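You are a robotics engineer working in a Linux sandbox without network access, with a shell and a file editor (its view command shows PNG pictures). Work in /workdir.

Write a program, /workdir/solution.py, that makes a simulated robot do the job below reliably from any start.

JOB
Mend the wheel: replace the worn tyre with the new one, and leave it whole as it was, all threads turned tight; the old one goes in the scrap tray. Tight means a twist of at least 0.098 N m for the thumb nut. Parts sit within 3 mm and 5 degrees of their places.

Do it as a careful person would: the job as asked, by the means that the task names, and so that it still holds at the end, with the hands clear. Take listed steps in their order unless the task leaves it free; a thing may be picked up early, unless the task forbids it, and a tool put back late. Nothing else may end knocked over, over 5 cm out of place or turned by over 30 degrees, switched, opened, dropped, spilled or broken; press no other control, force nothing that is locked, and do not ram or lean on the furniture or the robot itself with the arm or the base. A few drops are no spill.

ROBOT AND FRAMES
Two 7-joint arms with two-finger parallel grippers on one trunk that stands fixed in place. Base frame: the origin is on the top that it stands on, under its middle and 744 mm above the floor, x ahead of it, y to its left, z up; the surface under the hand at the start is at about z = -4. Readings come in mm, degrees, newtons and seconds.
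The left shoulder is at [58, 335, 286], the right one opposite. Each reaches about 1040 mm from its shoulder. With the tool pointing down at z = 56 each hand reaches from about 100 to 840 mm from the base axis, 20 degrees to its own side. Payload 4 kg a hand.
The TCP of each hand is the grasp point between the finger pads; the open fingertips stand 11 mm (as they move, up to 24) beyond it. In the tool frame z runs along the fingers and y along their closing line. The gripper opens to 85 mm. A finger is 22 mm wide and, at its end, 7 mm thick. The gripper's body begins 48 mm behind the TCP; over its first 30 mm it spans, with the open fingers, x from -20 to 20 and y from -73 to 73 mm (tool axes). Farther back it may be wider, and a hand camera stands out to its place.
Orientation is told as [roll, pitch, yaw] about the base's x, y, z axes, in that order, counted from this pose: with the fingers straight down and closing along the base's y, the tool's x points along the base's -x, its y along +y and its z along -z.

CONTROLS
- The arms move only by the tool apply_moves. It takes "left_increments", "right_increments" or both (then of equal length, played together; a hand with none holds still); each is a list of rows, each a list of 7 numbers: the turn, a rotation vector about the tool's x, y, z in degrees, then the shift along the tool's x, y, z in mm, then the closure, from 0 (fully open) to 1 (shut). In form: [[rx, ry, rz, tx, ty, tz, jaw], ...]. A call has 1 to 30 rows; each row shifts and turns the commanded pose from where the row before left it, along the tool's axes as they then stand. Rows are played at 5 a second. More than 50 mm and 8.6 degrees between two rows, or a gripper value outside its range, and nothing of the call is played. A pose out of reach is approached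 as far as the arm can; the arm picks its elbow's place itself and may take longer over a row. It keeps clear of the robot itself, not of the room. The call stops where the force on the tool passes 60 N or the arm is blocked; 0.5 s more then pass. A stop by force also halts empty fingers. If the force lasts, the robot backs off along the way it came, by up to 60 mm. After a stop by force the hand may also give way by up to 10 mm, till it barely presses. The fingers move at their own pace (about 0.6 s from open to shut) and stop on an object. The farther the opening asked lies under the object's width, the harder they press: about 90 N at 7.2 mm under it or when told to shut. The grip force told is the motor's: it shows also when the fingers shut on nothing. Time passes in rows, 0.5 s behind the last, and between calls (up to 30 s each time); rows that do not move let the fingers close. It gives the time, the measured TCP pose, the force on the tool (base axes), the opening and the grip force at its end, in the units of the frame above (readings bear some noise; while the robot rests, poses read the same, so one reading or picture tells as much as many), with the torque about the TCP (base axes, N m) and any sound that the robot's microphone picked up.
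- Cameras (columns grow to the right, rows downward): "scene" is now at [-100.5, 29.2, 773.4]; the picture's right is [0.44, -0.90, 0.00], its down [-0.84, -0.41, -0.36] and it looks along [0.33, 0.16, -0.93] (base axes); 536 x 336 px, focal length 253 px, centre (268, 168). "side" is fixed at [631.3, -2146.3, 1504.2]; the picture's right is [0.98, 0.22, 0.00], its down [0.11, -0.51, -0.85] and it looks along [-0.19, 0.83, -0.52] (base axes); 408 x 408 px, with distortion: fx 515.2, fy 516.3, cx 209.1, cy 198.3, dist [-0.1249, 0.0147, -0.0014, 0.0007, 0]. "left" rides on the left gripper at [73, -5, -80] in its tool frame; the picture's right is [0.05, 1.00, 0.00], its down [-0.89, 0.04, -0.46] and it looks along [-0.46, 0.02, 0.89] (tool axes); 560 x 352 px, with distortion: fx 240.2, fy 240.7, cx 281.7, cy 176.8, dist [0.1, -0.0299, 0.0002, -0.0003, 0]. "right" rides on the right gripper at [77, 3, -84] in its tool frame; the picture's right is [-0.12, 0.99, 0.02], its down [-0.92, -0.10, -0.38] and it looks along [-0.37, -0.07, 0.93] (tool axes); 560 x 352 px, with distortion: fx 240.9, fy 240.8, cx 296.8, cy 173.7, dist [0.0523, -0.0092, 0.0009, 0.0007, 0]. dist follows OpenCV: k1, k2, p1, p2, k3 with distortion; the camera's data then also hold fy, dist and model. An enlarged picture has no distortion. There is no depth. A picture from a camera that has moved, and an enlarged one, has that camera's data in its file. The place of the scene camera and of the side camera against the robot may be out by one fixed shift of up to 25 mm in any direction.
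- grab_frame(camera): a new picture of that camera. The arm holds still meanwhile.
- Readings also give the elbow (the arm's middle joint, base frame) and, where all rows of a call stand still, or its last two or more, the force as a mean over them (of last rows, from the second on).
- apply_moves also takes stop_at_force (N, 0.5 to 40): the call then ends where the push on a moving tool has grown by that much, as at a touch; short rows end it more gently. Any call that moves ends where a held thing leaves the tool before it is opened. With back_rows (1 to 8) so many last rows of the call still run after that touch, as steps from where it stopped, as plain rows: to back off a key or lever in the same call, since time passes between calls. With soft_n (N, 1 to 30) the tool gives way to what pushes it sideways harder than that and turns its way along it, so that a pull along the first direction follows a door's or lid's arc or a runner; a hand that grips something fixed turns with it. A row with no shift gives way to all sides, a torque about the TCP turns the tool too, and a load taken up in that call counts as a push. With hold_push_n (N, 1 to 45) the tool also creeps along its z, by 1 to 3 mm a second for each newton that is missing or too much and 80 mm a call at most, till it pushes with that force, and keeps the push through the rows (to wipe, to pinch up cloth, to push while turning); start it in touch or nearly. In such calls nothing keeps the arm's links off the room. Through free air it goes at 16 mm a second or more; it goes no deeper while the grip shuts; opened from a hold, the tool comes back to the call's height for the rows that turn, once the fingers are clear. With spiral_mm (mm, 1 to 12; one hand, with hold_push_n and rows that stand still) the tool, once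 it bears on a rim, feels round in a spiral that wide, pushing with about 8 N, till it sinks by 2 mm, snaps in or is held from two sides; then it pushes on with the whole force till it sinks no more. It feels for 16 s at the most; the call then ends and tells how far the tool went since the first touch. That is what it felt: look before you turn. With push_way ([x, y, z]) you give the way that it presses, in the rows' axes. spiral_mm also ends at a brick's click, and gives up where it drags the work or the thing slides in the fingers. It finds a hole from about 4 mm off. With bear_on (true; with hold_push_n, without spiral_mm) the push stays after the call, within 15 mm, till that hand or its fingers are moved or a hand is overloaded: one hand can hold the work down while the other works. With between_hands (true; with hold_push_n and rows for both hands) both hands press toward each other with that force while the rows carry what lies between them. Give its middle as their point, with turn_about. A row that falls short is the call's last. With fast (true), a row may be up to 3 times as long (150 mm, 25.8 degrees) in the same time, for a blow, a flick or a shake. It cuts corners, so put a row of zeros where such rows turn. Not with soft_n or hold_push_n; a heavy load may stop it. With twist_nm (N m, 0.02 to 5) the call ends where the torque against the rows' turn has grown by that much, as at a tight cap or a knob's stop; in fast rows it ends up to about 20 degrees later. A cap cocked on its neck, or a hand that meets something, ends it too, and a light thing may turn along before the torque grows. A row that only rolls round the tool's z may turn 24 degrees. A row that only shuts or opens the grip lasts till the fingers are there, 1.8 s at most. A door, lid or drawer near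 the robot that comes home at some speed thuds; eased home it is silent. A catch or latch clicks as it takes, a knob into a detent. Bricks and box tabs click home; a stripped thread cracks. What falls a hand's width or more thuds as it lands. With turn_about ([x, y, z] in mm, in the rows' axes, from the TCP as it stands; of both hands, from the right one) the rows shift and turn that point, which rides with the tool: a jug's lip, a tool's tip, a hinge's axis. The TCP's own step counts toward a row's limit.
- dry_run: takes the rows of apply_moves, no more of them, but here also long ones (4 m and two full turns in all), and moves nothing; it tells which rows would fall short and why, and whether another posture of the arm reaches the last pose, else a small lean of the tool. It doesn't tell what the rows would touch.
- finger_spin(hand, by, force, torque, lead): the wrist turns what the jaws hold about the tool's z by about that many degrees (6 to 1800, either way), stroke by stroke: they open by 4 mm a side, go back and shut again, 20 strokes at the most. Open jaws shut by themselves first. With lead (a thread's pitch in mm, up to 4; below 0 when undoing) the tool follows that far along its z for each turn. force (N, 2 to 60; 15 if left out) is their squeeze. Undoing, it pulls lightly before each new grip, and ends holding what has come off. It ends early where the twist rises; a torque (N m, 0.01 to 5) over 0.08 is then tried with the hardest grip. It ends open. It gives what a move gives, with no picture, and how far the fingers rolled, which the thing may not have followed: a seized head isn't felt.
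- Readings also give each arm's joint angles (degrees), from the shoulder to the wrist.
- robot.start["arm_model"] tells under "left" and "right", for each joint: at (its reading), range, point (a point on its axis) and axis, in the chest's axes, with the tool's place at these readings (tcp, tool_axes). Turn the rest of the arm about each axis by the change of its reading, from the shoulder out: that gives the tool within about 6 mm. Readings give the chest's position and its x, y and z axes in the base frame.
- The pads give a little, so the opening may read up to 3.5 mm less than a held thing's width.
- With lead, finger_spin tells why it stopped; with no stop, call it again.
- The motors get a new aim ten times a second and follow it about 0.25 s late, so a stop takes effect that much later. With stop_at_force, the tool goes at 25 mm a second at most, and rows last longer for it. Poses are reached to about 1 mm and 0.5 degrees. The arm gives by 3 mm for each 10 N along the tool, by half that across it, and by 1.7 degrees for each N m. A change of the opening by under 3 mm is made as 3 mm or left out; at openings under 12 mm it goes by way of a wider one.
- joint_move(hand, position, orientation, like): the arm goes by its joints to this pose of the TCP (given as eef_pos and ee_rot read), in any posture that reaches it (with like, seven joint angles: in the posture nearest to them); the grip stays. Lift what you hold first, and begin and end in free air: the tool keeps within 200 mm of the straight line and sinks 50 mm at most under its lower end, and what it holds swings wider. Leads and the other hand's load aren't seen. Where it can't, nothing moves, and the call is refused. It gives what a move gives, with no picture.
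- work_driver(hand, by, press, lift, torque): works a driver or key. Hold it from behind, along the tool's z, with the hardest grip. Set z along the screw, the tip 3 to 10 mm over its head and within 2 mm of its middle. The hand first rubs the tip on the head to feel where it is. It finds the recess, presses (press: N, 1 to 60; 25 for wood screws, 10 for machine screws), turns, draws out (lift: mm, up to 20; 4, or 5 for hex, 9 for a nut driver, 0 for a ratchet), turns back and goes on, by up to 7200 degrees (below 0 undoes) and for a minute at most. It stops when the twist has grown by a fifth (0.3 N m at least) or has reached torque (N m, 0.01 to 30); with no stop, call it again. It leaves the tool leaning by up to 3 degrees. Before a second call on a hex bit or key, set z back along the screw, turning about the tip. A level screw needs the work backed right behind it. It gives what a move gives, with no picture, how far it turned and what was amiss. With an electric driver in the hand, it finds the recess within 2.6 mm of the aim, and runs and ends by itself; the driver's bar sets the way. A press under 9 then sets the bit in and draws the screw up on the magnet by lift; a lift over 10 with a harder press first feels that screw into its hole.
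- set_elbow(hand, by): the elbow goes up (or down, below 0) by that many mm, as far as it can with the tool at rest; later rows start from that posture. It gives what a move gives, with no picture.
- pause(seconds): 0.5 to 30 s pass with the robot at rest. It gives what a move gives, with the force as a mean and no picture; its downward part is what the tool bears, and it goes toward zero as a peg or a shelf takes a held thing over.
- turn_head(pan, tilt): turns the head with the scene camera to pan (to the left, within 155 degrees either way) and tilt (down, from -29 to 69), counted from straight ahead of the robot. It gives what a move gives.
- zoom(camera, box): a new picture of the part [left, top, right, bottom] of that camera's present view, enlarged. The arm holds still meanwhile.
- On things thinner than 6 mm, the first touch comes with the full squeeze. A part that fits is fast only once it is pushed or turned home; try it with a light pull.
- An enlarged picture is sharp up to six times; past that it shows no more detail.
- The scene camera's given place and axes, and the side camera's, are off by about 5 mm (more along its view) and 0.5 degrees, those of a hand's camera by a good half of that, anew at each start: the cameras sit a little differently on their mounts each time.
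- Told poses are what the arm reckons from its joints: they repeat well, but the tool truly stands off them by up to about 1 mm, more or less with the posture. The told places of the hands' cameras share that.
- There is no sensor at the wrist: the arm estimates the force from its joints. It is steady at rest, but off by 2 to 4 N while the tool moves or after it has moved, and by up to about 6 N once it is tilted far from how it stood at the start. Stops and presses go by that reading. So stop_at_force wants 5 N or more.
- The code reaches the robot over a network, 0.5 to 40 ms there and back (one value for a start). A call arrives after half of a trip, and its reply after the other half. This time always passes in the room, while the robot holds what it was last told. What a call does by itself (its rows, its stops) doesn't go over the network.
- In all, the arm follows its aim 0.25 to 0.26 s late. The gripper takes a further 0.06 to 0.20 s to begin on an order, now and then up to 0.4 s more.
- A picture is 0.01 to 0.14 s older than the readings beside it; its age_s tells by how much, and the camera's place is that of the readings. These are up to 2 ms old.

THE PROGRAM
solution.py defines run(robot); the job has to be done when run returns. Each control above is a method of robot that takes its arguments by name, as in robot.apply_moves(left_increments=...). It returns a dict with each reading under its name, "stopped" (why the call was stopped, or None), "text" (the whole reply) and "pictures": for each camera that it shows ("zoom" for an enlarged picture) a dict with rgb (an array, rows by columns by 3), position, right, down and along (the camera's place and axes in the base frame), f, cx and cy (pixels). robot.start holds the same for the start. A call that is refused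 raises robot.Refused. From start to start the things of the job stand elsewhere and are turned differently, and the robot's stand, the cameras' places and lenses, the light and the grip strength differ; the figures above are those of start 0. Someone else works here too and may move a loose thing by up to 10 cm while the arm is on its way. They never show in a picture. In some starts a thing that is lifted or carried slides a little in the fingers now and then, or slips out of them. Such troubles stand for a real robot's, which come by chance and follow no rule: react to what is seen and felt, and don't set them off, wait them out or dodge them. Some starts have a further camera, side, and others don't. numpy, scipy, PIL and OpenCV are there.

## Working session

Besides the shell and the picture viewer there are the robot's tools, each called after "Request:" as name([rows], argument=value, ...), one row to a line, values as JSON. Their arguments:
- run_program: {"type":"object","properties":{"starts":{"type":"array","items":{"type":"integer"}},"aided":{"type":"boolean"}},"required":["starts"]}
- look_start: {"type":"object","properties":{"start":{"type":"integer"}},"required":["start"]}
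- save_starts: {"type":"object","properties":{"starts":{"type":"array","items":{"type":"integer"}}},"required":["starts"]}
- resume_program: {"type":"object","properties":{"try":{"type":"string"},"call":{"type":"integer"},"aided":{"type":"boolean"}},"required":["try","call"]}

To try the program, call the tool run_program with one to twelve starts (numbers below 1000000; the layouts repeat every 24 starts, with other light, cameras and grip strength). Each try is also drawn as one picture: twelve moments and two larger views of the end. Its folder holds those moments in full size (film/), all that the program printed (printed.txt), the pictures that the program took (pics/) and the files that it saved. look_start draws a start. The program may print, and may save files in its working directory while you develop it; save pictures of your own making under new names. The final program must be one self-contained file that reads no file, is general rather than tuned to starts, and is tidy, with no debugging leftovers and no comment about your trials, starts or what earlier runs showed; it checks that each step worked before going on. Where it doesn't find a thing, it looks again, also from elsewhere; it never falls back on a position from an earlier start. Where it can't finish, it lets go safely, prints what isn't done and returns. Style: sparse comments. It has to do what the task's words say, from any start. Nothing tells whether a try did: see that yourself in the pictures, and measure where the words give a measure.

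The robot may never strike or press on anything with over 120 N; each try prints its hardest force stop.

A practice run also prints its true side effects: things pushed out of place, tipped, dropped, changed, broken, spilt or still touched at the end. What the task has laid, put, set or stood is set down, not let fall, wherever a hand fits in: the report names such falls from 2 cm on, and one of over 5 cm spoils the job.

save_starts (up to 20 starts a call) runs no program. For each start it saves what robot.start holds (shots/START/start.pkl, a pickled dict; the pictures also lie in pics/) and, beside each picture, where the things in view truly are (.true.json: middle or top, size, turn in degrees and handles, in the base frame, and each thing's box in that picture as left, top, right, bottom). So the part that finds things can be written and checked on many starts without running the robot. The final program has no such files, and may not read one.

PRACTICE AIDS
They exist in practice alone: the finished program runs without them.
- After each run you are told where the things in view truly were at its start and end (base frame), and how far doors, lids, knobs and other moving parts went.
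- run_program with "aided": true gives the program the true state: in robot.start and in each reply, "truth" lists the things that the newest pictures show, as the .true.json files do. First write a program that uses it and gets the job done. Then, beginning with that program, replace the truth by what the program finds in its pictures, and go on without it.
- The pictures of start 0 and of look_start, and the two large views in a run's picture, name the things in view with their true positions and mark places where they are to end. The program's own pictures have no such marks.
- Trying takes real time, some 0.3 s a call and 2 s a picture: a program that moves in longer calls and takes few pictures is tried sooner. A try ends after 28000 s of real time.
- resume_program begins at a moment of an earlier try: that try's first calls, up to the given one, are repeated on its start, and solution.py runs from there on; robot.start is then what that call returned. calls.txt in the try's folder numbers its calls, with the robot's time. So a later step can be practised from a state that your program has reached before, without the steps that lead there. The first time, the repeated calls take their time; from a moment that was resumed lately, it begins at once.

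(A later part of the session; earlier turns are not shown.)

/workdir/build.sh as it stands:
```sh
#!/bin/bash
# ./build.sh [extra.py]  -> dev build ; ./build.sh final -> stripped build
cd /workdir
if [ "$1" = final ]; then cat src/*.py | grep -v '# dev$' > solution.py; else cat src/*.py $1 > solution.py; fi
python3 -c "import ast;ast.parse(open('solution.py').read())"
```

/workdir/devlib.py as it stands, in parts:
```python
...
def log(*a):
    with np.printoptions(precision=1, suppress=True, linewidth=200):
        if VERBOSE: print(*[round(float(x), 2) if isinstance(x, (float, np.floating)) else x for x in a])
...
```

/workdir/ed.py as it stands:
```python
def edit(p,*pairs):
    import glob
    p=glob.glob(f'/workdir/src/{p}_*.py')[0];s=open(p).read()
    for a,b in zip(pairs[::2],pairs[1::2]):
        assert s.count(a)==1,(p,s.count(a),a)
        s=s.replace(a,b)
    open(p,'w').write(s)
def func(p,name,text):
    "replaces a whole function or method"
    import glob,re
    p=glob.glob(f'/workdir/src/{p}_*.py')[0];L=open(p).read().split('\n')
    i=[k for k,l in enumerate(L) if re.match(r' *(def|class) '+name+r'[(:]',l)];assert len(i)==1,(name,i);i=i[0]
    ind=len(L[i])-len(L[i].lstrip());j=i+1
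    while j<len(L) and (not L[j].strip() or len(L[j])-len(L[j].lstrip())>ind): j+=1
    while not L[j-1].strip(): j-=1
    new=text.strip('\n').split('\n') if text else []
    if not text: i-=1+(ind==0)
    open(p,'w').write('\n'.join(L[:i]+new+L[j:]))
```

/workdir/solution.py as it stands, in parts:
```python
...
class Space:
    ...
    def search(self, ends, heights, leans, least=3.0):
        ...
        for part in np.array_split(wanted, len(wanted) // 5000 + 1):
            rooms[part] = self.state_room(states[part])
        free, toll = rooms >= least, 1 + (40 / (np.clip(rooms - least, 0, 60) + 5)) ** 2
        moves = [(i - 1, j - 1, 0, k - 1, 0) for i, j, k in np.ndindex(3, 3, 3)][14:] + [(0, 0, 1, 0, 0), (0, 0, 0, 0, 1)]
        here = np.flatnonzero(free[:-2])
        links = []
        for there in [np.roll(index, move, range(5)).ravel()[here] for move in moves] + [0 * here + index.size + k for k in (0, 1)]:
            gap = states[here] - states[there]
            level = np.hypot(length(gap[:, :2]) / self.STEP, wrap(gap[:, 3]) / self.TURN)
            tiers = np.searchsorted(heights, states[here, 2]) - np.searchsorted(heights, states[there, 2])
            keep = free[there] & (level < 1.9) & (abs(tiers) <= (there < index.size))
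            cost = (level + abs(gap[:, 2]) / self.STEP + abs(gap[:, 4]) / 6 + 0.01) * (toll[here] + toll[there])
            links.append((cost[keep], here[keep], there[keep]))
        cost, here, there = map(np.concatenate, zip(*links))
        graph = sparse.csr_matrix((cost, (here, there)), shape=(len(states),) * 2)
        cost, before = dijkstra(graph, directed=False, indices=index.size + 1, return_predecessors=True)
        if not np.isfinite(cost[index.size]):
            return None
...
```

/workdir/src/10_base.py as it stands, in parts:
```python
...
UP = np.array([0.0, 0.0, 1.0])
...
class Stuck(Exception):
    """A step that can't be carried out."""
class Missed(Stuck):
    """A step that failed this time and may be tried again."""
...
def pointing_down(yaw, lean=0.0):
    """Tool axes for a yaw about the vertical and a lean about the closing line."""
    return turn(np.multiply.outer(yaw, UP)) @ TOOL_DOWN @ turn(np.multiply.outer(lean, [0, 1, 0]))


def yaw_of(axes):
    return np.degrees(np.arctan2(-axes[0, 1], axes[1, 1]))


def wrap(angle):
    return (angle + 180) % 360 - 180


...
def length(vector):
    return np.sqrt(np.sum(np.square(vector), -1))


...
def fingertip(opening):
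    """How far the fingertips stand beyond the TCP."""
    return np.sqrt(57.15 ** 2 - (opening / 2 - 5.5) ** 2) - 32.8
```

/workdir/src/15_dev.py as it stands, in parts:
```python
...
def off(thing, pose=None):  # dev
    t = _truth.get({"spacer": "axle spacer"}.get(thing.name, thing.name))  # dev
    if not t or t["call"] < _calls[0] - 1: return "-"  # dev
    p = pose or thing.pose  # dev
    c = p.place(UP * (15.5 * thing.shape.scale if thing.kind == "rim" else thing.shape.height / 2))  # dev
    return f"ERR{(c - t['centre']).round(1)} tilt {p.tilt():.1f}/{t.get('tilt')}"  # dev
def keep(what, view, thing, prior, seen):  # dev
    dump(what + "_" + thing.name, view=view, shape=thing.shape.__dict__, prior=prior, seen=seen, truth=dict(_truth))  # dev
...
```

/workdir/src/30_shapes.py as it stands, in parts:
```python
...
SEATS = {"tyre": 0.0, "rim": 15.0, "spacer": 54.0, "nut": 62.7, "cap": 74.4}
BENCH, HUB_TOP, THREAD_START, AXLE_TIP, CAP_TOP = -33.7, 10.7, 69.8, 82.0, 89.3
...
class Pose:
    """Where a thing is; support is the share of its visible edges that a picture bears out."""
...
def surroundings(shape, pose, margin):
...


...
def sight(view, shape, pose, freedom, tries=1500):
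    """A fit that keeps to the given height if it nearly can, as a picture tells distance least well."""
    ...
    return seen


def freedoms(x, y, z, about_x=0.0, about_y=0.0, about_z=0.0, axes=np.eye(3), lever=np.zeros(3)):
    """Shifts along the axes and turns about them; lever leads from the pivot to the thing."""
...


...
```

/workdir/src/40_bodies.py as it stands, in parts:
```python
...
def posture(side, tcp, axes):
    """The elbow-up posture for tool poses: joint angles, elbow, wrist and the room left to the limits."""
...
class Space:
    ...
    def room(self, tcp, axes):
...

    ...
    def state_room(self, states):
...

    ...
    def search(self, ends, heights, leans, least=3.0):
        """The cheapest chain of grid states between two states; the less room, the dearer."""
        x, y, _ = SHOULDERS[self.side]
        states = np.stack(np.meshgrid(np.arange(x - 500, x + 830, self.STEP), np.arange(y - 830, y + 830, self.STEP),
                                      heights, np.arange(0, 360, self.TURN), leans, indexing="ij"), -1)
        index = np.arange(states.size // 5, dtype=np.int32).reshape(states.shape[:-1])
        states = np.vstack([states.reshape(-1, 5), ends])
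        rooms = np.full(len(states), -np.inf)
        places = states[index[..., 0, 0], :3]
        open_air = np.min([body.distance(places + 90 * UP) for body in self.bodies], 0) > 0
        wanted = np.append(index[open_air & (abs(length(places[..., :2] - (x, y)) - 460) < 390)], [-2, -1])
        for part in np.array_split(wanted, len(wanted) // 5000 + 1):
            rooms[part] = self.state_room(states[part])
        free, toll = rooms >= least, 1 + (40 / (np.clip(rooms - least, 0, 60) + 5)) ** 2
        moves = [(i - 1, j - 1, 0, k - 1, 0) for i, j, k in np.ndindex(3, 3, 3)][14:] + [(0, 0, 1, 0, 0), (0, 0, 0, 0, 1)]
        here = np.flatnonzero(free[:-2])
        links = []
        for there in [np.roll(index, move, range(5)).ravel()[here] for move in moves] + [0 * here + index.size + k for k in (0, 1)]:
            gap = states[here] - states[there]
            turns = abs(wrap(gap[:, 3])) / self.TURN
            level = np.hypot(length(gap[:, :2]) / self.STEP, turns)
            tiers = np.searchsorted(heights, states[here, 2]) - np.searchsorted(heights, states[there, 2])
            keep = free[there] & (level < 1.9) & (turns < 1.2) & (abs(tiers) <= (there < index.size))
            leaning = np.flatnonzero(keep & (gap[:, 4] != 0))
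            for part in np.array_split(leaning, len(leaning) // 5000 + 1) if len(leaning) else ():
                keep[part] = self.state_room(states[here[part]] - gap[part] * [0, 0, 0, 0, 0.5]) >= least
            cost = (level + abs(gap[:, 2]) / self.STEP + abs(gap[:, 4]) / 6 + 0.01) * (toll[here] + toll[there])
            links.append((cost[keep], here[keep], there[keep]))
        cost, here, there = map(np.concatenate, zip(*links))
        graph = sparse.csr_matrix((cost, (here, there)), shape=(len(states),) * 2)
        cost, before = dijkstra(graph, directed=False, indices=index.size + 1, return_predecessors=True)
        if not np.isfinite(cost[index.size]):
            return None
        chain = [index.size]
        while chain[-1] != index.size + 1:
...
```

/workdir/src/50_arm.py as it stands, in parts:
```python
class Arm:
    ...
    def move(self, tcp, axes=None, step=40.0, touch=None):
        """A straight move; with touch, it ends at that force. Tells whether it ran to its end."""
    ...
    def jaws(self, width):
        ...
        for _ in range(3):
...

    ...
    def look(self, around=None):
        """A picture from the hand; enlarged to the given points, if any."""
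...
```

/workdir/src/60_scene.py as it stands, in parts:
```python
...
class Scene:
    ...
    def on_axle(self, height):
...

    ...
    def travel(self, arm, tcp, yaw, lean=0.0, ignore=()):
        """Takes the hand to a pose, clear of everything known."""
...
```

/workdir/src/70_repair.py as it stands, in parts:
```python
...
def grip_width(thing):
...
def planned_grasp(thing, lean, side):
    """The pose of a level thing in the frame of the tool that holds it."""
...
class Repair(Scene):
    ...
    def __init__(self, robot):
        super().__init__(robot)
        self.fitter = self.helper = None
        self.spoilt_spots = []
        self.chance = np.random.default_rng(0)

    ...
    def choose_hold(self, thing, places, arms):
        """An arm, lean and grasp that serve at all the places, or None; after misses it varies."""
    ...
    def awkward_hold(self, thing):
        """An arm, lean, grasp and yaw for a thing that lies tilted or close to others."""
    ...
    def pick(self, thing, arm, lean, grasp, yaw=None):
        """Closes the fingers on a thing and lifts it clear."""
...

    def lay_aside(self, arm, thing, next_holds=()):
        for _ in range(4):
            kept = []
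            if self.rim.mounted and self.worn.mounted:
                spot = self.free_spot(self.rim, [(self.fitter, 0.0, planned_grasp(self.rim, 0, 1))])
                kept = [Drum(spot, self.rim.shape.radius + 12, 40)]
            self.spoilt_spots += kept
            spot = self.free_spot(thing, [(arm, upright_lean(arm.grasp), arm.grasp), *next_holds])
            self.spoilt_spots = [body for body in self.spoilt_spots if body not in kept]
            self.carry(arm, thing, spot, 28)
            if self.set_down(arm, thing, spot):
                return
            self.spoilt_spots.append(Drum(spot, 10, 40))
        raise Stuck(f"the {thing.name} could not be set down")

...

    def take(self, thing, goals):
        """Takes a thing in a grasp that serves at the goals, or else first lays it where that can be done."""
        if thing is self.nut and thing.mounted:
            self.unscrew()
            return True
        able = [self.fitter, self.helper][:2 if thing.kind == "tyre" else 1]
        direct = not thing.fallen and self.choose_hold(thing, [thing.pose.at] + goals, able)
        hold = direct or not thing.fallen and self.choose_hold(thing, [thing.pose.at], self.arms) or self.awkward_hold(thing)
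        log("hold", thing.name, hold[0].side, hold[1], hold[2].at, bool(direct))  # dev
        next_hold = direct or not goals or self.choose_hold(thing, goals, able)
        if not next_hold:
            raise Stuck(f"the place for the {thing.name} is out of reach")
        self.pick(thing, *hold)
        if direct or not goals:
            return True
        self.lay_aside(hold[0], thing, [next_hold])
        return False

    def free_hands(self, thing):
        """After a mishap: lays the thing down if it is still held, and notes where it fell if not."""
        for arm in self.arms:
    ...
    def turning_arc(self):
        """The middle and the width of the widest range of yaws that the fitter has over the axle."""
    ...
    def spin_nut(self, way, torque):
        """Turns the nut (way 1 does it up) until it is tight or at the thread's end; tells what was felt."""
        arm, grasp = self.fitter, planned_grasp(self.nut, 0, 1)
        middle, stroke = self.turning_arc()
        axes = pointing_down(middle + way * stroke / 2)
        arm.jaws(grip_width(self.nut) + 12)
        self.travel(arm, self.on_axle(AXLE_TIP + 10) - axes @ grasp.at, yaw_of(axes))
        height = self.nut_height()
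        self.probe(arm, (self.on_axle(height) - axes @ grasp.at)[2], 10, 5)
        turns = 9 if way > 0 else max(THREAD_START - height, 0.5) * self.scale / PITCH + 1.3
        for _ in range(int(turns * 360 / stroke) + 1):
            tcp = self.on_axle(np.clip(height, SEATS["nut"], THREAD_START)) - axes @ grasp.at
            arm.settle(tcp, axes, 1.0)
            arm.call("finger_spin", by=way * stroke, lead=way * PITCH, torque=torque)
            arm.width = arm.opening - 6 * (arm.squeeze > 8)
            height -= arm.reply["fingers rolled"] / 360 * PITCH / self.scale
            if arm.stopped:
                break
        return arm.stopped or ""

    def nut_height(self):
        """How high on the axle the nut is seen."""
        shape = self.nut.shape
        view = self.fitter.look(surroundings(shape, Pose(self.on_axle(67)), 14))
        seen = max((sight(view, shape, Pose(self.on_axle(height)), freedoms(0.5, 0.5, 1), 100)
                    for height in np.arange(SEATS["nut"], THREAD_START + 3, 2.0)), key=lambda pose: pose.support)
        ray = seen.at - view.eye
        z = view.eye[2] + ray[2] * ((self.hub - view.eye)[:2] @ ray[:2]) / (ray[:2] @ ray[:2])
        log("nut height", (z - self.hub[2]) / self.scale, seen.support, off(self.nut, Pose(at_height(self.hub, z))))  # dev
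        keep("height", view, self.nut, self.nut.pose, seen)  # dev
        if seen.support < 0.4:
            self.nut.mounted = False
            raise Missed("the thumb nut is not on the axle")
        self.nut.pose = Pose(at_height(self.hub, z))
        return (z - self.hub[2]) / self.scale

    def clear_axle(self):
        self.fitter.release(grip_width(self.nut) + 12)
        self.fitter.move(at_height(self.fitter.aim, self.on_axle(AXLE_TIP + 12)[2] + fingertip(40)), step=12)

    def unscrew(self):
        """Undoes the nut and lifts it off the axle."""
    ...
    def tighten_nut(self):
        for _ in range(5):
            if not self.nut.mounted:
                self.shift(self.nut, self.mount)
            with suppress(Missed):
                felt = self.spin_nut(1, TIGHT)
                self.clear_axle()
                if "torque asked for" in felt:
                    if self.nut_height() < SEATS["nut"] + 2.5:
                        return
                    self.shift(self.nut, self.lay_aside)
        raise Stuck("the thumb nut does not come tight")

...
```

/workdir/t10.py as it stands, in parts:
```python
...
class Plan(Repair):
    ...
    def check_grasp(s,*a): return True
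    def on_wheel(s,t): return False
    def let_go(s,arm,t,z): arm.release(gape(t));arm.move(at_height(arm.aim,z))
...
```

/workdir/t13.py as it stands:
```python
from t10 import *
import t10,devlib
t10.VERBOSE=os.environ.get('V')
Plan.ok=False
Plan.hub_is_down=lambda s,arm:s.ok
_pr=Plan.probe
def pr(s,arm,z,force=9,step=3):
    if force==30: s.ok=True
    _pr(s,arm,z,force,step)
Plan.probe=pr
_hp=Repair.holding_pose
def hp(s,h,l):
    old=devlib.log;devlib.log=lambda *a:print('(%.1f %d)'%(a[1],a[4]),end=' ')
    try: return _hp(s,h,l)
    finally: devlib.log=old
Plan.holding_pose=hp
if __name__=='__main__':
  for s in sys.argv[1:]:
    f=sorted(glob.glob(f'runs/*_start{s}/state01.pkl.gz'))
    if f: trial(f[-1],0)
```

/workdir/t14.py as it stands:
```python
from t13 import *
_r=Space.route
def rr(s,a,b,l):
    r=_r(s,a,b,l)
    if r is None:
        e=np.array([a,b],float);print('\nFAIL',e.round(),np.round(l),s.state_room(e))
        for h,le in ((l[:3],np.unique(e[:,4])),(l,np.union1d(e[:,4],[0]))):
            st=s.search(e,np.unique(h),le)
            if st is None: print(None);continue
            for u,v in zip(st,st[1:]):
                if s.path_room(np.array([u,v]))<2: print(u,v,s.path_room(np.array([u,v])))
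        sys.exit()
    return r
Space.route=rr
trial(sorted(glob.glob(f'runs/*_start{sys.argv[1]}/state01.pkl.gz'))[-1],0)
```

```bash
cd /workdir && python3 t14.py 19 | tr -s ' '; V=1 python3 t13.py 19 | tr -s ' ' | grep -A28 -m1 "hold new tyre" | cut -c1-200
```

```text
(2.9 -28) (2.9 -28) (8.6 -21) 
FAIL [[216. 429. 142. 100. -20.]
 [242. 467. 54. 62. -22.]] [142. 54. 94. 159. 234. 339.] [31.78 14.24]
[344. 184. 94.13 72. -22. ] [316. 212. 94.13 54. -22. ] -23.5989
[344. 184. 94.13 72. -22. ] [316. 212. 94.13 54. -22. ] -23.5989
hold new tyre right -22.0 [ 6.11 61.5 38.98] True
route right none [241.5 467.48 53.6 ] 62.338326745742876 -22.0
TROUBLE the right arm found no way to its work
route right [216. 429. 142. 100. -20.] [216. 429. 142. 100. -20.] [216. 429. 142. 100. -20.]
hold new tyre right -22.0 [ 6.11 61.5 38.98] True
route right none [241.5 467.48 53.6 ] 62.338326745742876 -22.0
TROUBLE the right arm found no way to its work
route right [216. 429. 142. 100. -20.] [216. 429. 142. 100. -20.] [216. 429. 142. 100. -20.]
hold new tyre left -22.0 [ 6.11 61.5 38.98] True
route right [ 288. -404. 142. 162. -20.] [ 455. -474. 337. 160. 0.]
route left [ 270. 694. 54. -120. -22.] [ 142. 542. 54. -120. -22.] [ 142. 542. 54. -120. -22.]
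route left [ 232. 340. 158. -162. -22.] [ 175. 213. 158. -203. -22.]
mount new tyre [ 0. -0. -4.]
route left [175. 213. 149. 157. -22.] [300. 291. 149. 157. -22.] [300. 291. 112. 157. 0.]
hold outer rim right 0.0 [ 0. 0. 52.59] True
route left [300. 291. 112. 157. 0.] [270. 694. 112. 240. 0.] [270. 694. 337. 240. 0.]
route right [ 372. -432. 93. 144. 0.] [ 316. -264. 93. 126. 0.] [275. 291. 63. 125. 0.]
route right [275. 291. 190. 125. 0.] [143. 159. 190. 125. 0.] [143. 159. 172. 125. 0.]
mount outer rim [ 0. -0. -4.]
route right [143. 159. 149. 125. 0.] [185. 39. 149. 125. 0.] [185. 39. 112. 125. 0.]
hold spacer right 0.0 [ 0. 0. 25.06] True
route right [185. 39. 112. 125. 0.] [185. 39. 112. 125. 0.] [185. 39. 34. 125. 0.]
route right [185. 39. 145. 125. 0.] [143. 159. 145. 170. 0.] [143. 159. 145. 170. 0.]
mount spacer [ 0. -0. -4.]
route right [143. 159. 149. 170. 0.] [293. 165. 149. 170. 0.] [293. 165. 112. 170. 0.]
hold thumb nut right 0.0 [ 0. 0. 25.01] True
route right [293. 165. 112. 170. 0.] [293. 165. 112. 170. 0.] [293. 165. 36. 170. 0.]
route right [293. 165. 145. 170. 0.] [143. 159. 145. 170. 0.] [143. 159. 145. 170. 0.]
mount thumb nut [ 0. 0. -4.]
```

```bash
cd /workdir && python3 - <<'E'
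from ed import *
edit(40,'''            leaning = np.flatnonzero(keep & (gap[:, 4] != 0))
            for part in np.array_split(leaning, len(leaning) // 5000 + 1) if len(leaning) else ():
                keep[part] = self.state_room(states[here[part]] - gap[part] * [0, 0, 0, 0, 0.5]) >= least
''','''            keep &= abs(joints[here] - joints[there]).max(1) < 60
''','''            turns = abs(wrap(gap[:, 3])) / self.TURN
            level = np.hypot(length(gap[:, :2]) / self.STEP, turns)
''','''            level = np.hypot(length(gap[:, :2]) / self.STEP, wrap(gap[:, 3]) / self.TURN)
''',' & (turns < 1.2) &',' &',
'rooms = np.full(len(states), -np.inf)','rooms, joints = np.full(len(states), -np.inf), np.zeros((len(states), 7), np.float32)',
'''            rooms[part] = self.state_room(states[part])
''','''            tcp, axes = states[part, :3], pointing_down(states[part, 3], states[part, 4])
            rooms[part], joints[part] = self.room(tcp, axes), posture(self.side, tcp, axes)[0]
''')
# cap: the other arm
func(70,'take','''    def take(self, thing, goals):
        """Takes a thing in a grasp that serves at the goals, or else first lays it where that can be done."""
        if thing is self.nut and thing.mounted:
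            self.unscrew()
            return True
        able = [self.fitter, self.helper][:2 if thing.kind == "tyre" else 1]
        if thing is self.cap and thing.mounted and len(thing.misses) % 2:
            able = [self.helper, self.fitter]  # the nearer arm pulls harder
        direct = not thing.fallen and self.choose_hold(thing, [thing.pose.at] + goals, able)
        hold = direct or not thing.fallen and self.choose_hold(thing, [thing.pose.at], self.arms) or self.awkward_hold(thing)
        log("hold", thing.name, hold[0].side, hold[1], hold[2].at, bool(direct))  # dev
        next_hold = direct or not goals or self.choose_hold(thing, goals, able)
        if not next_hold:
            raise Stuck(f"the place for the {thing.name} is out of reach")
        self.pick(thing, *hold)
        if direct or not goals:
            return True
        self.lay_aside(hold[0], thing, next_hold)
        return False
''')
edit(70,'''    def lay_aside(self, arm, thing, next_holds=()):
''','''    def lay_aside(self, arm, thing, next_hold=None):
        """Sets a held thing on the bench where it can be taken again; small parts leave room for the rim."""
        next_hold = next_hold or (self.fitter, 0.0, planned_grasp(thing, 0, 1))
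''','arm.grasp), *next_holds])','arm.grasp), next_hold])')
# nut height
func(70,'nut_height','''    def nut_height(self):
        """How high on the axle the nut is seen, counted from where it was first seen in its seat."""
        arm, shape, yaw = self.fitter, self.nut.shape, self.turning_arc()[0]
        arm.jaws(grip_width(self.nut) + 12)
        self.travel(arm, self.on_axle(AXLE_TIP + 12) + fingertip(40) * UP, yaw)
        view = arm.look(surroundings(shape, Pose(self.on_axle(67)), 14))
        seen = max((sight(view, shape, Pose(self.on_axle(height)), freedoms(0.5, 0.5, 1), 100)
                    for height in np.arange(SEATS["nut"], THREAD_START + 3, 2.0)), key=lambda pose: pose.support)
        keep("height", view, self.nut, self.nut.pose, seen)  # dev
        if seen.support < 0.4:
            self.nut.mounted = False
            raise Missed("the thumb nut is not on the axle")
        ray = seen.at - view.eye
        height = (view.eye[2] + ray[2] * ((self.hub - view.eye)[:2] @ ray[:2]) / (ray[:2] @ ray[:2]) - self.hub[2]) / self.scale
        if self.nut_offset is None:
            self.nut_offset = np.clip(height - SEATS["nut"] - 0.4, -2.5, 3)
        self.nut.pose = Pose(self.on_axle(height - self.nut_offset))
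        log("nut height", height - self.nut_offset, seen.support, off(self.nut), self.nut_offset)  # dev
        return height - self.nut_offset
''')
edit(70,'''        arm.jaws(grip_width(self.nut) + 12)
        self.travel(arm, self.on_axle(AXLE_TIP + 10) - axes @ grasp.at, yaw_of(axes))
        height = self.nut_height()
''','''        height = self.nut_height()
        arm.move(arm.aim, axes)
''','self.fitter = self.helper = None','self.fitter = self.helper = self.nut_offset = None',
'self.nut_height() < SEATS["nut"] + 2.5','self.nut_height() < SEATS["nut"] + 3')
E
./build.sh; (timeout 550 python3 t13.py 1 19 16 18 2>&1 | sed 's/the worn tyre does not come off/NO/g' | cut -c1-170) & timeout 550 python3 t10.py 0,1,3 4 5 6 10 17  2>&1 | cut -c1-170; wait
```

```text
Traceback (most recent call last):
  File "/workdir/t10.py", line 62, in <module>
    if f: trial(f[-1],int(seed))
          ~~~~~^^^^^^^^^^^^^^^^^
  File "/workdir/t10.py", line 51, in trial
    r.shift(r.worn,r.scrap)
    ~~~~~~~^^^^^^^^^^^^^^^^
  File "/workdir/src/70_repair.py", line 464, in shift
    if self.shift_once(thing, put):
       ~~~~~~~~~~~~~~~^^^^^^^^^^^^
  File "/workdir/src/70_repair.py", line 483, in shift_once
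    if not self.take(thing, goals):
           ~~~~~~~~~^^^^^^^^^^^^^^
  File "/workdir/src/70_repair.py", line 502, in take
    self.pick(thing, *hold)
    ~~~~~~~~~^^^^^^^^^^^^^^
  File "/workdir/src/70_repair.py", line 223, in pick
    self.draw_off(arm, thing)
    ~~~~~~~~~~~~~^^^^^^^^^^^^
  File "/workdir/src/70_repair.py", line 231, in draw_off
    if thing.kind == "tyre" and not self.part_from_hub(arm):
                                    ~~~~~~~~~~~~~~~~~~^^^^^
  File "/workdir/src/70_repair.py", line 275, in part_from_hub
    if self.hub_is_down(arm):
       ~~~~~~~~~~~~~~~~^^^^^
  File "/workdir/src/70_repair.py", line 246, in hub_is_down
    view, points = arm.look(foot + 30 * BALL), grid(foot, 12, 1.0)
                   ~~~~~~~~^^^^^^^^^^^^^^^^^^
  File "/workdir/src/50_arm.py", line 180, in look
    picture = enlarge(self.robot, self.side, self.lens, around)
  File "/workdir/src/50_arm.py", line 196, in enlarge
    return robot.zoom(camera=camera, box=[int(v) for v in (*low, *high)])["pictures"]["zoom"]
           ~~~~~~~~~~~~~~~~~~~~~~~~~~~~~~~~~~~~~~~~~~~~~~~~~~~~~~~~~~~~~~~~~~~~~~~~~~^^^^^^^^
KeyError: 'zoom'
(8.2 -21) (8.5 -21) (8.5 -21) 1 0  ok 34 s; slowest 7.3 tight [-99, -99] w:r0 NO w:r0 NO w:r0 n:r-22
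(2.9 -28) (2.9 -28) (8.6 -21) 19 0  ok 11 s; slowest 2.2 tight [9, 9] w:r0 NO w:r0 NO w:r0 n:r-22
(5.8 -28) (-8.4 -28) (8.2 -21) 16 0  ok 25 s; slowest 6.7 tight [-99, 9] w:r0 NO w:r0 NO w:r0 n:l-12
(6.1 -28) (7.7 -21) 18 0  ok 18 s; slowest 6.0 tight [-99, 9] w:r0 NO w:r0 n:l-12
```

```bash
cd /workdir && sed -i 's/    def on_wheel(s,t): return False/    def on_wheel(s,t): return False\n    def hub_is_down(s,a): return True/' t10.py && timeout 550 python3 t10.py 0,1,3 4 5 6 10 17  2>&1 | cut -c1-170; ./build.sh
```

```text
4 0  ok 9 s; slowest 1.3 tight [9, 9] w:l0 n:l0
4 1 new tyre[-245.  109.] ok 9 s; slowest 1.2 tight [9, 9] w:l0 n:l0
4 3 scrap tray[ 321. -296.] ok 6 s; slowest 1.2 tight [9, 9] w:l0 n:l0
5 0  ok 8 s; slowest 1.6 tight [9, 9] w:r0 n:l0
5 1 new tyre[ 180. -168.] ok 10 s; slowest 1.7 tight [9, 9] w:r0 n:l0
5 3 scrap tray[ 535. -522.] ok 8 s; slowest 1.8 tight [9, 9] w:r0 n:l0
6 0  ok 16 s; slowest 2.1 tight [9, 9] w:l0 n:l-22
6 1 new tyre[  99. -492.] ok 28 s; slowest 9.7 tight [7, 9] w:l0 n:r-12
6 3 scrap tray[203. 151.] ok 12 s; slowest 2.1 tight [9, 9] w:l0 n:l-22
10 0  ok 16 s; slowest 1.9 tight [9, 9] w:r-22 n:l-12
10 1 new tyre[ 82. 486.] ok 16 s; slowest 1.8 tight [9, 9] w:r-22 n:l-22
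10 3 scrap tray[  84. -151.] ok 13 s; slowest 1.7 tight [9, 9] w:r-12 n:l-12
17 0  ok 22 s; slowest 5.9 tight [9, 9] w:r-22 n:l0
17 1 new tyre[225. 184.] ok 25 s; slowest 7.1 tight [9, 9] w:r-22 n:l0
17 3 scrap tray[ 154. -533.] ok 24 s; slowest 6.7 tight [9, 9] w:r-22 n:l0
```

Request:
run_program(starts=[5,20,14,22,23,26,27,28,30,37,41,35], aided=true)

```text
start 5: the program ran to its end; ended at 989 s after 474 calls; force stops 0; side effects: none; picture: runs/035_start5/film.png
truly, at the start (base frame, mm): new tyre middle [144.0, -106.0, 10.0], turned 180.0 degrees; outer rim middle [273.0, -308.0, 58.0], turned -40.0 degrees; reflector ring middle [273.0, -308.0, 63.0], turned -40.0 degrees; flanged bush middle [273.0, -308.0, 72.0], turned -40.0 degrees; thumb nut middle [273.0, -308.0, 93.0], turned -40.0 degrees; axle cap middle [273.0, -308.0, 106.0], turned -40.0 degrees; worn tyre middle [273.0, -308.0, 41.0], turned -40.0 degrees; scrap tray top [478.0, -555.0, 1.0], turned -44.0 degrees; wheel leaflet middle [473.0, -67.0, 131.0], turned -43.0 degrees; scrap tray middle [478.0, -555.0, 9.0], turned -44.0 degrees
truly, at the end (base frame, mm): new tyre middle [272.0, -308.0, 41.0], turned -113.0 degrees; outer rim middle [273.0, -309.0, 58.0], turned -40.0 degrees; reflector ring middle [273.0, -309.0, 63.0], turned -40.0 degrees; flanged bush middle [273.0, -308.0, 72.0], turned -40.0 degrees; axle spacer middle [272.0, -309.0, 83.0], turned -42.0 degrees; thumb nut middle [273.0, -308.0, 93.0], turned -17.0 degrees; axle cap middle [273.0, -308.0, 106.0], turned -40.0 degrees; worn tyre middle [476.0, -555.0, 13.0], turned -62.0 degrees; scrap tray top [478.0, -555.0, 1.0], turned -44.0 degrees; wheel leaflet middle [473.0, -67.0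, 131.0], turned -43.0 degrees; scrap tray middle [478.0, -555.0, 9.0], turned -44.0 degrees
The wheel is mended and the worn tyre is in the scrap tray.

start 20: the program ran to its end; ended at 1061 s after 498 calls; force stops 0; side effects: none; picture: runs/035_start20/film.png
truly, at the start (base frame, mm): new tyre middle [157.0, -474.0, 4.0], turned -177.0 degrees; outer rim middle [177.0, -202.0, 53.0], turned -90.0 degrees; reflector ring middle [177.0, -202.0, 58.0], turned -90.0 degrees; flanged bush middle [177.0, -202.0, 68.0], turned -90.0 degrees; thumb nut middle [177.0, -202.0, 89.0], turned -90.0 degrees; axle cap middle [177.0, -202.0, 102.0], turned -90.0 degrees; worn tyre middle [177.0, -202.0, 36.0], turned -90.0 degrees; scrap tray top [194.0, 104.0, -4.0], turned -62.0 degrees; wheel leaflet middle [518.0, -163.0, 134.0], turned -84.0 degrees; oil can middle [530.0, -691.0, 79.0], turned -91.0 degrees
truly, at the end (base frame, mm): new tyre middle [177.0, -202.0, 36.0], turned -177.0 degrees; outer rim middle [177.0, -202.0, 53.0], turned -90.0 degrees; reflector ring middle [177.0, -201.0, 58.0], turned -90.0 degrees; flanged bush middle [177.0, -202.0, 68.0], turned -90.0 degrees; axle spacer middle [177.0, -202.0, 79.0], turned -89.0 degrees; thumb nut middle [177.0, -202.0, 89.0], turned 104.0 degrees; axle cap middle [177.0, -202.0, 102.0], turned -89.0 degrees; worn tyre middle [192.0, 105.0, 8.0], turned -98.0 degrees; scrap tray top [194.0, 104.0, -4.0], turned -62.0 degrees; oil can middle [530.0, -691.0, 79.0], turned -91.0 degrees
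The wheel is mended and the worn tyre is in the scrap tray.

start 14: the program ran to its end; ended at 1067 s after 504 calls; force stops 0; side effects: none; picture: runs/035_start14/film.png
truly, at the start (base frame, mm): new tyre middle [65.0, 489.0, 5.0], turned -110.0 degrees; outer rim middle [142.0, 95.0, 55.0], turned 89.0 degrees; reflector ring middle [142.0, 95.0, 61.0], turned 89.0 degrees; thumb nut middle [142.0, 95.0, 93.0], turned 89.0 degrees; axle cap middle [142.0, 95.0, 106.0], turned 89.0 degrees; worn tyre middle [142.0, 95.0, 38.0], turned 89.0 degrees; scrap tray top [237.0, -110.0, -4.0], turned 81.0 degrees; scrap tray middle [237.0, -110.0, 4.0], turned 81.0 degrees
truly, at the end (base frame, mm): new tyre middle [141.0, 95.0, 38.0], turned 174.0 degrees; outer rim middle [141.0, 95.0, 55.0], turned 89.0 degrees; reflector ring middle [141.0, 95.0, 61.0], turned 89.0 degrees; flanged bush middle [141.0, 95.0, 71.0], turned 89.0 degrees; axle spacer middle [142.0, 96.0, 82.0], turned 91.0 degrees; thumb nut middle [142.0, 95.0, 93.0], turned -66.0 degrees; axle cap middle [142.0, 95.0, 106.0], turned 96.0 degrees; worn tyre middle [233.0, -112.0, 9.0], turned 73.0 degrees; scrap tray top [237.0, -110.0, -4.0], turned 80.0 degrees; oil can middle [-257.0, 607.0, 84.0], turned 82.0 degrees
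The wheel is mended and the worn tyre is in the scrap tray.

start 22: the program ran to its end; ended at 1027 s after 479 calls; force stops 0; side effects: none; picture: runs/035_start22/film.png
truly, at the start (base frame, mm): new tyre middle [85.0, -515.0, 10.0], turned 98.0 degrees; outer rim middle [121.0, -156.0, 60.0], turned -96.0 degrees; reflector ring middle [121.0, -156.0, 65.0], turned -96.0 degrees; thumb nut middle [121.0, -156.0, 97.0], turned 108.0 degrees; axle cap middle [121.0, -156.0, 110.0], turned -96.0 degrees; worn tyre middle [121.0, -156.0, 43.0], turned -96.0 degrees; scrap tray top [216.0, 103.0, 2.0], turned -149.0 degrees; wheel leaflet middle [411.0, -275.0, 133.0], turned -93.0 degrees; oil can middle [408.0, -703.0, 98.0], turned -153.0 degrees
truly, at the end (base frame, mm): new tyre middle [121.0, -156.0, 43.0], turned 173.0 degrees; outer rim middle [121.0, -156.0, 60.0], turned -104.0 degrees; reflector ring middle [121.0, -155.0, 65.0], turned -104.0 degrees; flanged bush middle [121.0, -156.0, 75.0], turned -104.0 degrees; axle spacer middle [122.0, -156.0, 86.0], turned -97.0 degrees; thumb nut middle [121.0, -156.0, 96.0], turned -30.0 degrees; axle cap middle [121.0, -156.0, 109.0], turned -96.0 degrees; worn tyre middle [214.0, 102.0, 14.0], turned -96.0 degrees; scrap tray top [216.0, 103.0, 2.0], turned -149.0 degrees; oil can middle [408.0, -703.0, 98.0], turned -153.0 degrees
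The wheel is mended and the worn tyre is in the scrap tray.

start 23: the program ran to its end; ended at 1172 s after 537 calls; force stops 0; side effects: none; picture: runs/035_start23/film.png
truly, at the start (base frame, mm): new tyre middle [466.0, 481.0, 6.0], turned -124.0 degrees; outer rim middle [192.0, 222.0, 54.0], turned -96.0 degrees; reflector ring middle [192.0, 222.0, 60.0], turned -96.0 degrees; flanged bush middle [192.0, 222.0, 69.0], turned -96.0 degrees; thumb nut middle [192.0, 222.0, 90.0], turned -96.0 degrees; axle cap middle [192.0, 222.0, 103.0], turned -96.0 degrees; worn tyre middle [192.0, 222.0, 38.0], turned -96.0 degrees; scrap tray top [180.0, -43.0, -2.0], turned -106.0 degrees; wheel leaflet middle [439.0, 111.0, 126.0], turned -93.0 degrees; scrap tray middle [180.0, -43.0, 6.0], turned -106.0 degrees; oil can middle [515.0, -306.0, 89.0], turned -160.0 degrees
truly, at the end (base frame, mm): new tyre middle [192.0, 222.0, 38.0], turned -170.0 degrees; outer rim middle [192.0, 222.0, 54.0], turned -99.0 degrees; reflector ring middle [192.0, 222.0, 60.0], turned -99.0 degrees; flanged bush middle [192.0, 222.0, 69.0], turned -99.0 degrees; axle spacer middle [192.0, 222.0, 80.0], turned -98.0 degrees; thumb nut middle [192.0, 222.0, 90.0], turned 66.0 degrees; axle cap middle [192.0, 222.0, 103.0], turned -98.0 degrees; worn tyre middle [176.0, -39.0, 10.0], turned -97.0 degrees; scrap tray top [180.0, -43.0, -2.0], turned -106.0 degrees; oil can middle [515.0, -306.0, 89.0], turned -160.0 degrees
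The wheel is mended and the worn tyre is in the scrap tray.

start 26: the program ran to its end; ended at 1010 s after 473 calls; force stops 0; side effects: none; picture: runs/035_start26/film.png
truly, at the start (base frame, mm): new tyre middle [259.0, 380.0, 7.0], turned -27.0 degrees; outer rim middle [155.0, 135.0, 59.0], turned -96.0 degrees; reflector ring middle [155.0, 135.0, 64.0], turned -96.0 degrees; flanged bush middle [155.0, 135.0, 74.0], turned -96.0 degrees; thumb nut middle [155.0, 135.0, 96.0], turned -96.0 degrees; axle cap middle [155.0, 135.0, 110.0], turned -96.0 degrees; worn tyre middle [155.0, 135.0, 41.0], turned -96.0 degrees; scrap tray top [235.0, -122.0, -1.0], turned -139.0 degrees; wheel leaflet middle [506.0, 16.0, 130.0], turned -92.0 degrees; scrap tray middle [235.0, -122.0, 7.0], turned -139.0 degrees
truly, at the end (base frame, mm): new tyre middle [154.0, 136.0, 41.0], turned -95.0 degrees; outer rim middle [155.0, 135.0, 59.0], turned -96.0 degrees; reflector ring middle [155.0, 135.0, 64.0], turned -97.0 degrees; flanged bush middle [155.0, 135.0, 74.0], turned -96.0 degrees; thumb nut middle [155.0, 135.0, 96.0], turned -48.0 degrees; axle cap middle [155.0, 135.0, 110.0], turned -81.0 degrees; worn tyre middle [232.0, -124.0, 11.0], turned -65.0 degrees; scrap tray top [235.0, -121.0, -1.0], turned -139.0 degrees; oil can middle [495.0, -450.0, 81.0], turned -156.0 degrees
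The wheel is mended and the worn tyre is in the scrap tray.

start 27: the program ran to its end; ended at 1051 s after 486 calls; force stops 0; side effects: none; picture: runs/035_start27/film.png
truly, at the start (base frame, mm): new tyre middle [161.0, -18.0, 11.0], turned -60.0 degrees; outer rim middle [118.0, 191.0, 60.0], turned 94.0 degrees; reflector ring middle [118.0, 191.0, 65.0], turned 94.0 degrees; thumb nut middle [118.0, 191.0, 97.0], turned -176.0 degrees; axle cap middle [118.0, 191.0, 109.0], turned 94.0 degrees; worn tyre middle [118.0, 191.0, 44.0], turned 94.0 degrees
truly, at the end (base frame, mm): inner rim middle [119.0, 191.0, 35.0], turned 93.0 degrees; new tyre middle [119.0, 192.0, 44.0], turned -61.0 degrees; outer rim middle [119.0, 191.0, 60.0], turned 94.0 degrees; reflector ring middle [119.0, 191.0, 65.0], turned 94.0 degrees; flanged bush middle [119.0, 191.0, 75.0], turned 94.0 degrees; axle spacer middle [119.0, 191.0, 86.0], turned 94.0 degrees; thumb nut middle [118.0, 191.0, 96.0], turned 10.0 degrees; axle cap middle [118.0, 191.0, 109.0], turned 92.0 degrees; worn tyre middle [109.0, 576.0, 15.0], turned 107.0 degrees; scrap tray middle [111.0, 574.0, 11.0], turned 89.0 degrees
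The wheel is mended and the worn tyre is in the scrap tray.

start 28: the program ran to its end; ended at 977 s after 469 calls; force stops 0; side effects: none; picture: runs/035_start28/film.png
truly, at the start (base frame, mm): new tyre middle [-153.0, 124.0, 8.0], turned -125.0 degrees; outer rim middle [104.0, -127.0, 56.0], turned -45.0 degrees; reflector ring middle [104.0, -127.0, 61.0], turned -45.0 degrees; thumb nut middle [104.0, -127.0, 91.0], turned -45.0 degrees; axle cap middle [104.0, -127.0, 104.0], turned -45.0 degrees; worn tyre middle [104.0, -127.0, 40.0], turned -45.0 degrees; scrap tray top [265.0, -331.0, 0.0], turned -51.0 degrees; wheel leaflet middle [319.0, 83.0, 132.0], turned -55.0 degrees; scrap tray middle [265.0, -331.0, 8.0], turned -51.0 degrees
truly, at the end (base frame, mm): new tyre middle [105.0, -127.0, 40.0], turned -170.0 degrees; outer rim middle [105.0, -127.0, 56.0], turned -45.0 degrees; reflector ring middle [105.0, -127.0, 61.0], turned -45.0 degrees; flanged bush middle [105.0, -127.0, 70.0], turned -45.0 degrees; axle spacer middle [104.0, -127.0, 82.0], turned -68.0 degrees; thumb nut middle [104.0, -127.0, 91.0], turned -54.0 degrees; axle cap middle [104.0, -127.0, 104.0], turned -47.0 degrees; worn tyre middle [263.0, -336.0, 12.0], turned -31.0 degrees; scrap tray top [265.0, -331.0, 0.0], turned -51.0 degrees; wheel leaflet middle [319.0, 83.0, 132.0], turned -55.0 degrees; scrap tray middle [265.0, -331.0, 8.0], turned -51.0 degrees
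The wheel is mended and the worn tyre is in the scrap tray.

start 30: the program ran to its end; ended at 936 s after 436 calls; force stops 0; side effects: none; picture: runs/035_start30/film.png
truly, at the start (base frame, mm): new tyre middle [194.0, -483.0, 2.0], turned 102.0 degrees; outer rim middle [164.0, -89.0, 51.0], turned -83.0 degrees; reflector ring middle [164.0, -89.0, 56.0], turned -83.0 degrees; thumb nut middle [164.0, -89.0, 87.0], turned -83.0 degrees; axle cap middle [164.0, -89.0, 100.0], turned -83.0 degrees; worn tyre middle [164.0, -89.0, 34.0], turned -83.0 degrees; scrap tray top [152.0, 122.0, -6.0], turned -85.0 degrees; wheel leaflet middle [427.0, -15.0, 113.0], turned -85.0 degrees; scrap tray middle [152.0, 122.0, 2.0], turned -85.0 degrees
truly, at the end (base frame, mm): new tyre middle [165.0, -89.0, 34.0], turned 80.0 degrees; outer rim middle [164.0, -89.0, 51.0], turned -83.0 degrees; reflector ring middle [164.0, -89.0, 56.0], turned -83.0 degrees; flanged bush middle [164.0, -89.0, 66.0], turned -83.0 degrees; axle spacer middle [164.0, -89.0, 77.0], turned -83.0 degrees; thumb nut middle [164.0, -89.0, 87.0], turned -145.0 degrees; axle cap middle [164.0, -89.0, 100.0], turned -83.0 degrees; worn tyre middle [147.0, 122.0, 6.0], turned -150.0 degrees; scrap tray top [152.0, 122.0, -6.0], turned -85.0 degrees; oil can middle [566.0, -515.0, 76.0], turned -124.0 degrees
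The wheel is mended and the worn tyre is in the scrap tray.

start 37: the program ran to its end; ended at 963 s after 458 calls; force stops 0; side effects: none; picture: runs/035_start37/film.png
truly, at the start (base frame, mm): new tyre middle [149.0, 158.0, 12.0], turned 23.0 degrees; outer rim middle [171.0, -48.0, 60.0], turned -83.0 degrees; reflector ring middle [171.0, -48.0, 65.0], turned -83.0 degrees; flanged bush middle [171.0, -48.0, 75.0], turned -83.0 degrees; thumb nut middle [171.0, -48.0, 96.0], turned -83.0 degrees; axle cap middle [171.0, -48.0, 109.0], turned -83.0 degrees; worn tyre middle [171.0, -48.0, 44.0], turned -83.0 degrees; scrap tray top [269.0, -346.0, 3.0], turned -29.0 degrees; wheel leaflet middle [509.0, 59.0, 143.0], turned -80.0 degrees; oil can middle [577.0, -487.0, 98.0], turned -78.0 degrees; scrap tray middle [269.0, -346.0, 11.0], turned -29.0 degrees
truly, at the end (base frame, mm): new tyre middle [172.0, -48.0, 44.0], turned 24.0 degrees; outer rim middle [171.0, -48.0, 60.0], turned -83.0 degrees; reflector ring middle [172.0, -48.0, 65.0], turned -82.0 degrees; flanged bush middle [171.0, -48.0, 75.0], turned -83.0 degrees; thumb nut middle [171.0, -48.0, 96.0], turned 128.0 degrees; axle cap middle [171.0, -48.0, 109.0], turned -69.0 degrees; worn tyre middle [266.0, -351.0, 15.0], turned -68.0 degrees; scrap tray top [269.0, -346.0, 3.0], turned -29.0 degrees; oil can middle [577.0, -487.0, 98.0], turned -78.0 degrees; scrap tray middle [269.0, -346.0, 11.0], turned -29.0 degrees
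The wheel is mended and the worn tyre is in the scrap tray.

start 41: the program ran to its end; ended at 977 s after 467 calls; force stops 0; side effects: none; picture: runs/035_start41/film.png
truly, at the start (base frame, mm): new tyre middle [167.0, 109.0, 11.0], turned 79.0 degrees; outer rim middle [66.0, -181.0, 62.0], turned -95.0 degrees; reflector ring middle [66.0, -181.0, 68.0], turned -95.0 degrees; flanged bush middle [66.0, -181.0, 77.0], turned -95.0 degrees; thumb nut middle [66.0, -181.0, 100.0], turned 70.0 degrees; axle cap middle [66.0, -181.0, 113.0], turned -95.0 degrees; worn tyre middle [66.0, -181.0, 45.0], turned -95.0 degrees; wheel leaflet middle [406.0, -225.0, 136.0], turned -87.0 degrees; oil can middle [432.0, -680.0, 94.0], turned -80.0 degrees
truly, at the end (base frame, mm): new tyre middle [67.0, -181.0, 45.0], turned 146.0 degrees; outer rim middle [66.0, -181.0, 62.0], turned -95.0 degrees; reflector ring middle [66.0, -180.0, 68.0], turned -95.0 degrees; flanged bush middle [66.0, -181.0, 77.0], turned -95.0 degrees; axle spacer middle [65.0, -181.0, 89.0], turned -95.0 degrees; thumb nut middle [66.0, -181.0, 100.0], turned 70.0 degrees; axle cap middle [66.0, -181.0, 113.0], turned -96.0 degrees; worn tyre middle [108.0, -565.0, 15.0], turned -158.0 degrees; scrap tray top [108.0, -566.0, 2.0], turned -137.0 degrees; oil can middle [432.0, -680.0, 94.0], turned -80.0 degrees; scrap tray middle [108.0, -566.0, 11.0], turned -137.0 degrees
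The wheel is mended and the worn tyre is in the scrap tray.

start 35: the program ran to its end; ended at 900 s after 439 calls; force stops 0; side effects: none; picture: runs/035_start35/film.png
truly, at the start (base frame, mm): new tyre middle [177.0, 48.0, 8.0], turned 168.0 degrees; outer rim middle [176.0, -158.0, 57.0], turned -84.0 degrees; reflector ring middle [176.0, -158.0, 63.0], turned -84.0 degrees; flanged bush middle [176.0, -158.0, 72.0], turned -84.0 degrees; thumb nut middle [176.0, -158.0, 94.0], turned -84.0 degrees; axle cap middle [176.0, -158.0, 107.0], turned -84.0 degrees; worn tyre middle [176.0, -158.0, 41.0], turned -84.0 degrees; scrap tray top [280.0, -398.0, -1.0], turned -77.0 degrees; wheel leaflet middle [516.0, -162.0, 128.0], turned -84.0 degrees; scrap tray middle [280.0, -398.0, 8.0], turned -77.0 degrees; oil can middle [571.0, -696.0, 96.0], turned -145.0 degrees
truly, at the end (base frame, mm): new tyre middle [175.0, -158.0, 41.0], turned 168.0 degrees; outer rim middle [176.0, -158.0, 57.0], turned -85.0 degrees; reflector ring middle [176.0, -158.0, 63.0], turned -85.0 degrees; flanged bush middle [176.0, -158.0, 72.0], turned -85.0 degrees; axle spacer middle [176.0, -158.0, 84.0], turned -84.0 degrees; thumb nut middle [176.0, -158.0, 94.0], turned 43.0 degrees; axle cap middle [176.0, -158.0, 107.0], turned -85.0 degrees; worn tyre middle [280.0, -403.0, 12.0], turned -54.0 degrees; scrap tray top [280.0, -399.0, -1.0], turned -77.0 degrees; oil can middle [571.0, -696.0, 96.0], turned -145.0 degrees; scrap tray middle [280.0, -399.0, 8.0], turned -77.0 degrees
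The wheel is mended and the worn tyre is in the scrap tray.
```

```bash
cd /workdir && for d in runs/035*; do echo "== $(basename $d) $(grep -hE 'TROUBLE|hub gap|holding pose|fallen|awkward|cap proud|spiral' $d/log.txt | grep -v '^   \.' | cut -c1-70 | tr -s ' ' | tr '\n' ';') $(grep 'nut height' $d/log.txt | awk '{print $3}' | tr '\n' ' ')"; done; cat runs/035_start20/printed.txt; grep -h "torque asked" runs/035_start20/log.txt | cut -c1-420; ls runs/035_start20/film
```

```text
== 035_start14 hub gap 0.22;spiral new tyre -4.18;spiral spacer -0.79;TROUBLE the thumb nut is no longer where it was;spiral thumb nut -0.99;spiral axle cap -1.49;cap proud 0.0 snap; 63.1 69.49 63.0 
== 035_start20 TROUBLE the thumb nut does not come off;hub gap 0.34;cap proud 0.0 snap; 63.1 72.04 72.02 63.4 
== 035_start22 TROUBLE the rim slipped out of the fingers;hub gap 0.3;cap proud -0.1 snap; 63.1 69.65 62.08 
== 035_start23 TROUBLE the axle cap does not come off;TROUBLE the thumb nut does not come off;TROUBLE the tyre slipped out of the fingers;hub gap 0.26;spiral thumb nut -2.15;cap proud -0.1 snap; 63.1 71.02 71.35 62.61 
== 035_start26 hub gap 0.28;spiral spacer -2.12;spiral thumb nut -1.83;cap proud -0.4 snap; 63.1 71.47 63.55 
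== 035_start27 hub gap 0.09;holding pose 11.58 [ 91.6 191.4 67.2] 0.0 -7.0;hub gap 0.15;cap proud 0.0 snap; 63.1 68.75 61.98 
== 035_start28 hub gap 0.29;spiral new tyre -5.41;spiral thumb nut -2.01;cap proud 0.1 snap; 63.1 70.92 62.86 
== 035_start30 hub gap 0.21;cap proud 0.1 snap; 63.1 70.87 63.19 
== 035_start35 hub gap 0.21;cap proud 0.0 snap; 63.1 69.18 63.06 
== 035_start37 hub gap 0.29;TROUBLE the axle cap is no longer where it was;cap proud 0.1 snap; 63.1 70.07 62.85 
== 035_start41 hub gap 0.17;cap proud 0.0 snap; 63.1 68.44 62.45 
== 035_start5 TROUBLE the axle cap does not come off;hub gap 0.18;TROUBLE the rim slipped out of the fingers;fallen outer rim [ 316.4 -158.6 -1.7] 0.85 [ 316.3 -158.6 -1.4] 0.;fallen outer rim [ 316.5 -158.7 -2.1] 0.8 [ 316.3 -158.5 -1.4] 0.8;fallen outer rim [ 317.1 -157.3 3.7] 0.55 [ 316.3 -158.5 -1.4] 0.;cap proud -0.3 snap; 63.1 69.97 63.03 
The wheel is mended and the worn tyre is in the scrap tray.
   . 446 l 1000.2 call<spin_nut<tighten_nut [ 177.5 -201.7  109.5] -176 F [0.4 0.9 1.9] op 47.6 0.0 q [ 79  42   4  82  -3  56 -79] off 4 fingers rolled: 42.0 strokes: 2 stopped: the twist at the wrist rose to the torque asked for
00_0s.png
01_24s.png
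02_74s.png
03_106s.png
04_160s.png
05_265s.png
06_390s.png
07_534s.png
08_626s.png
09_739s.png
10_920s.png
11_1061s.png
```

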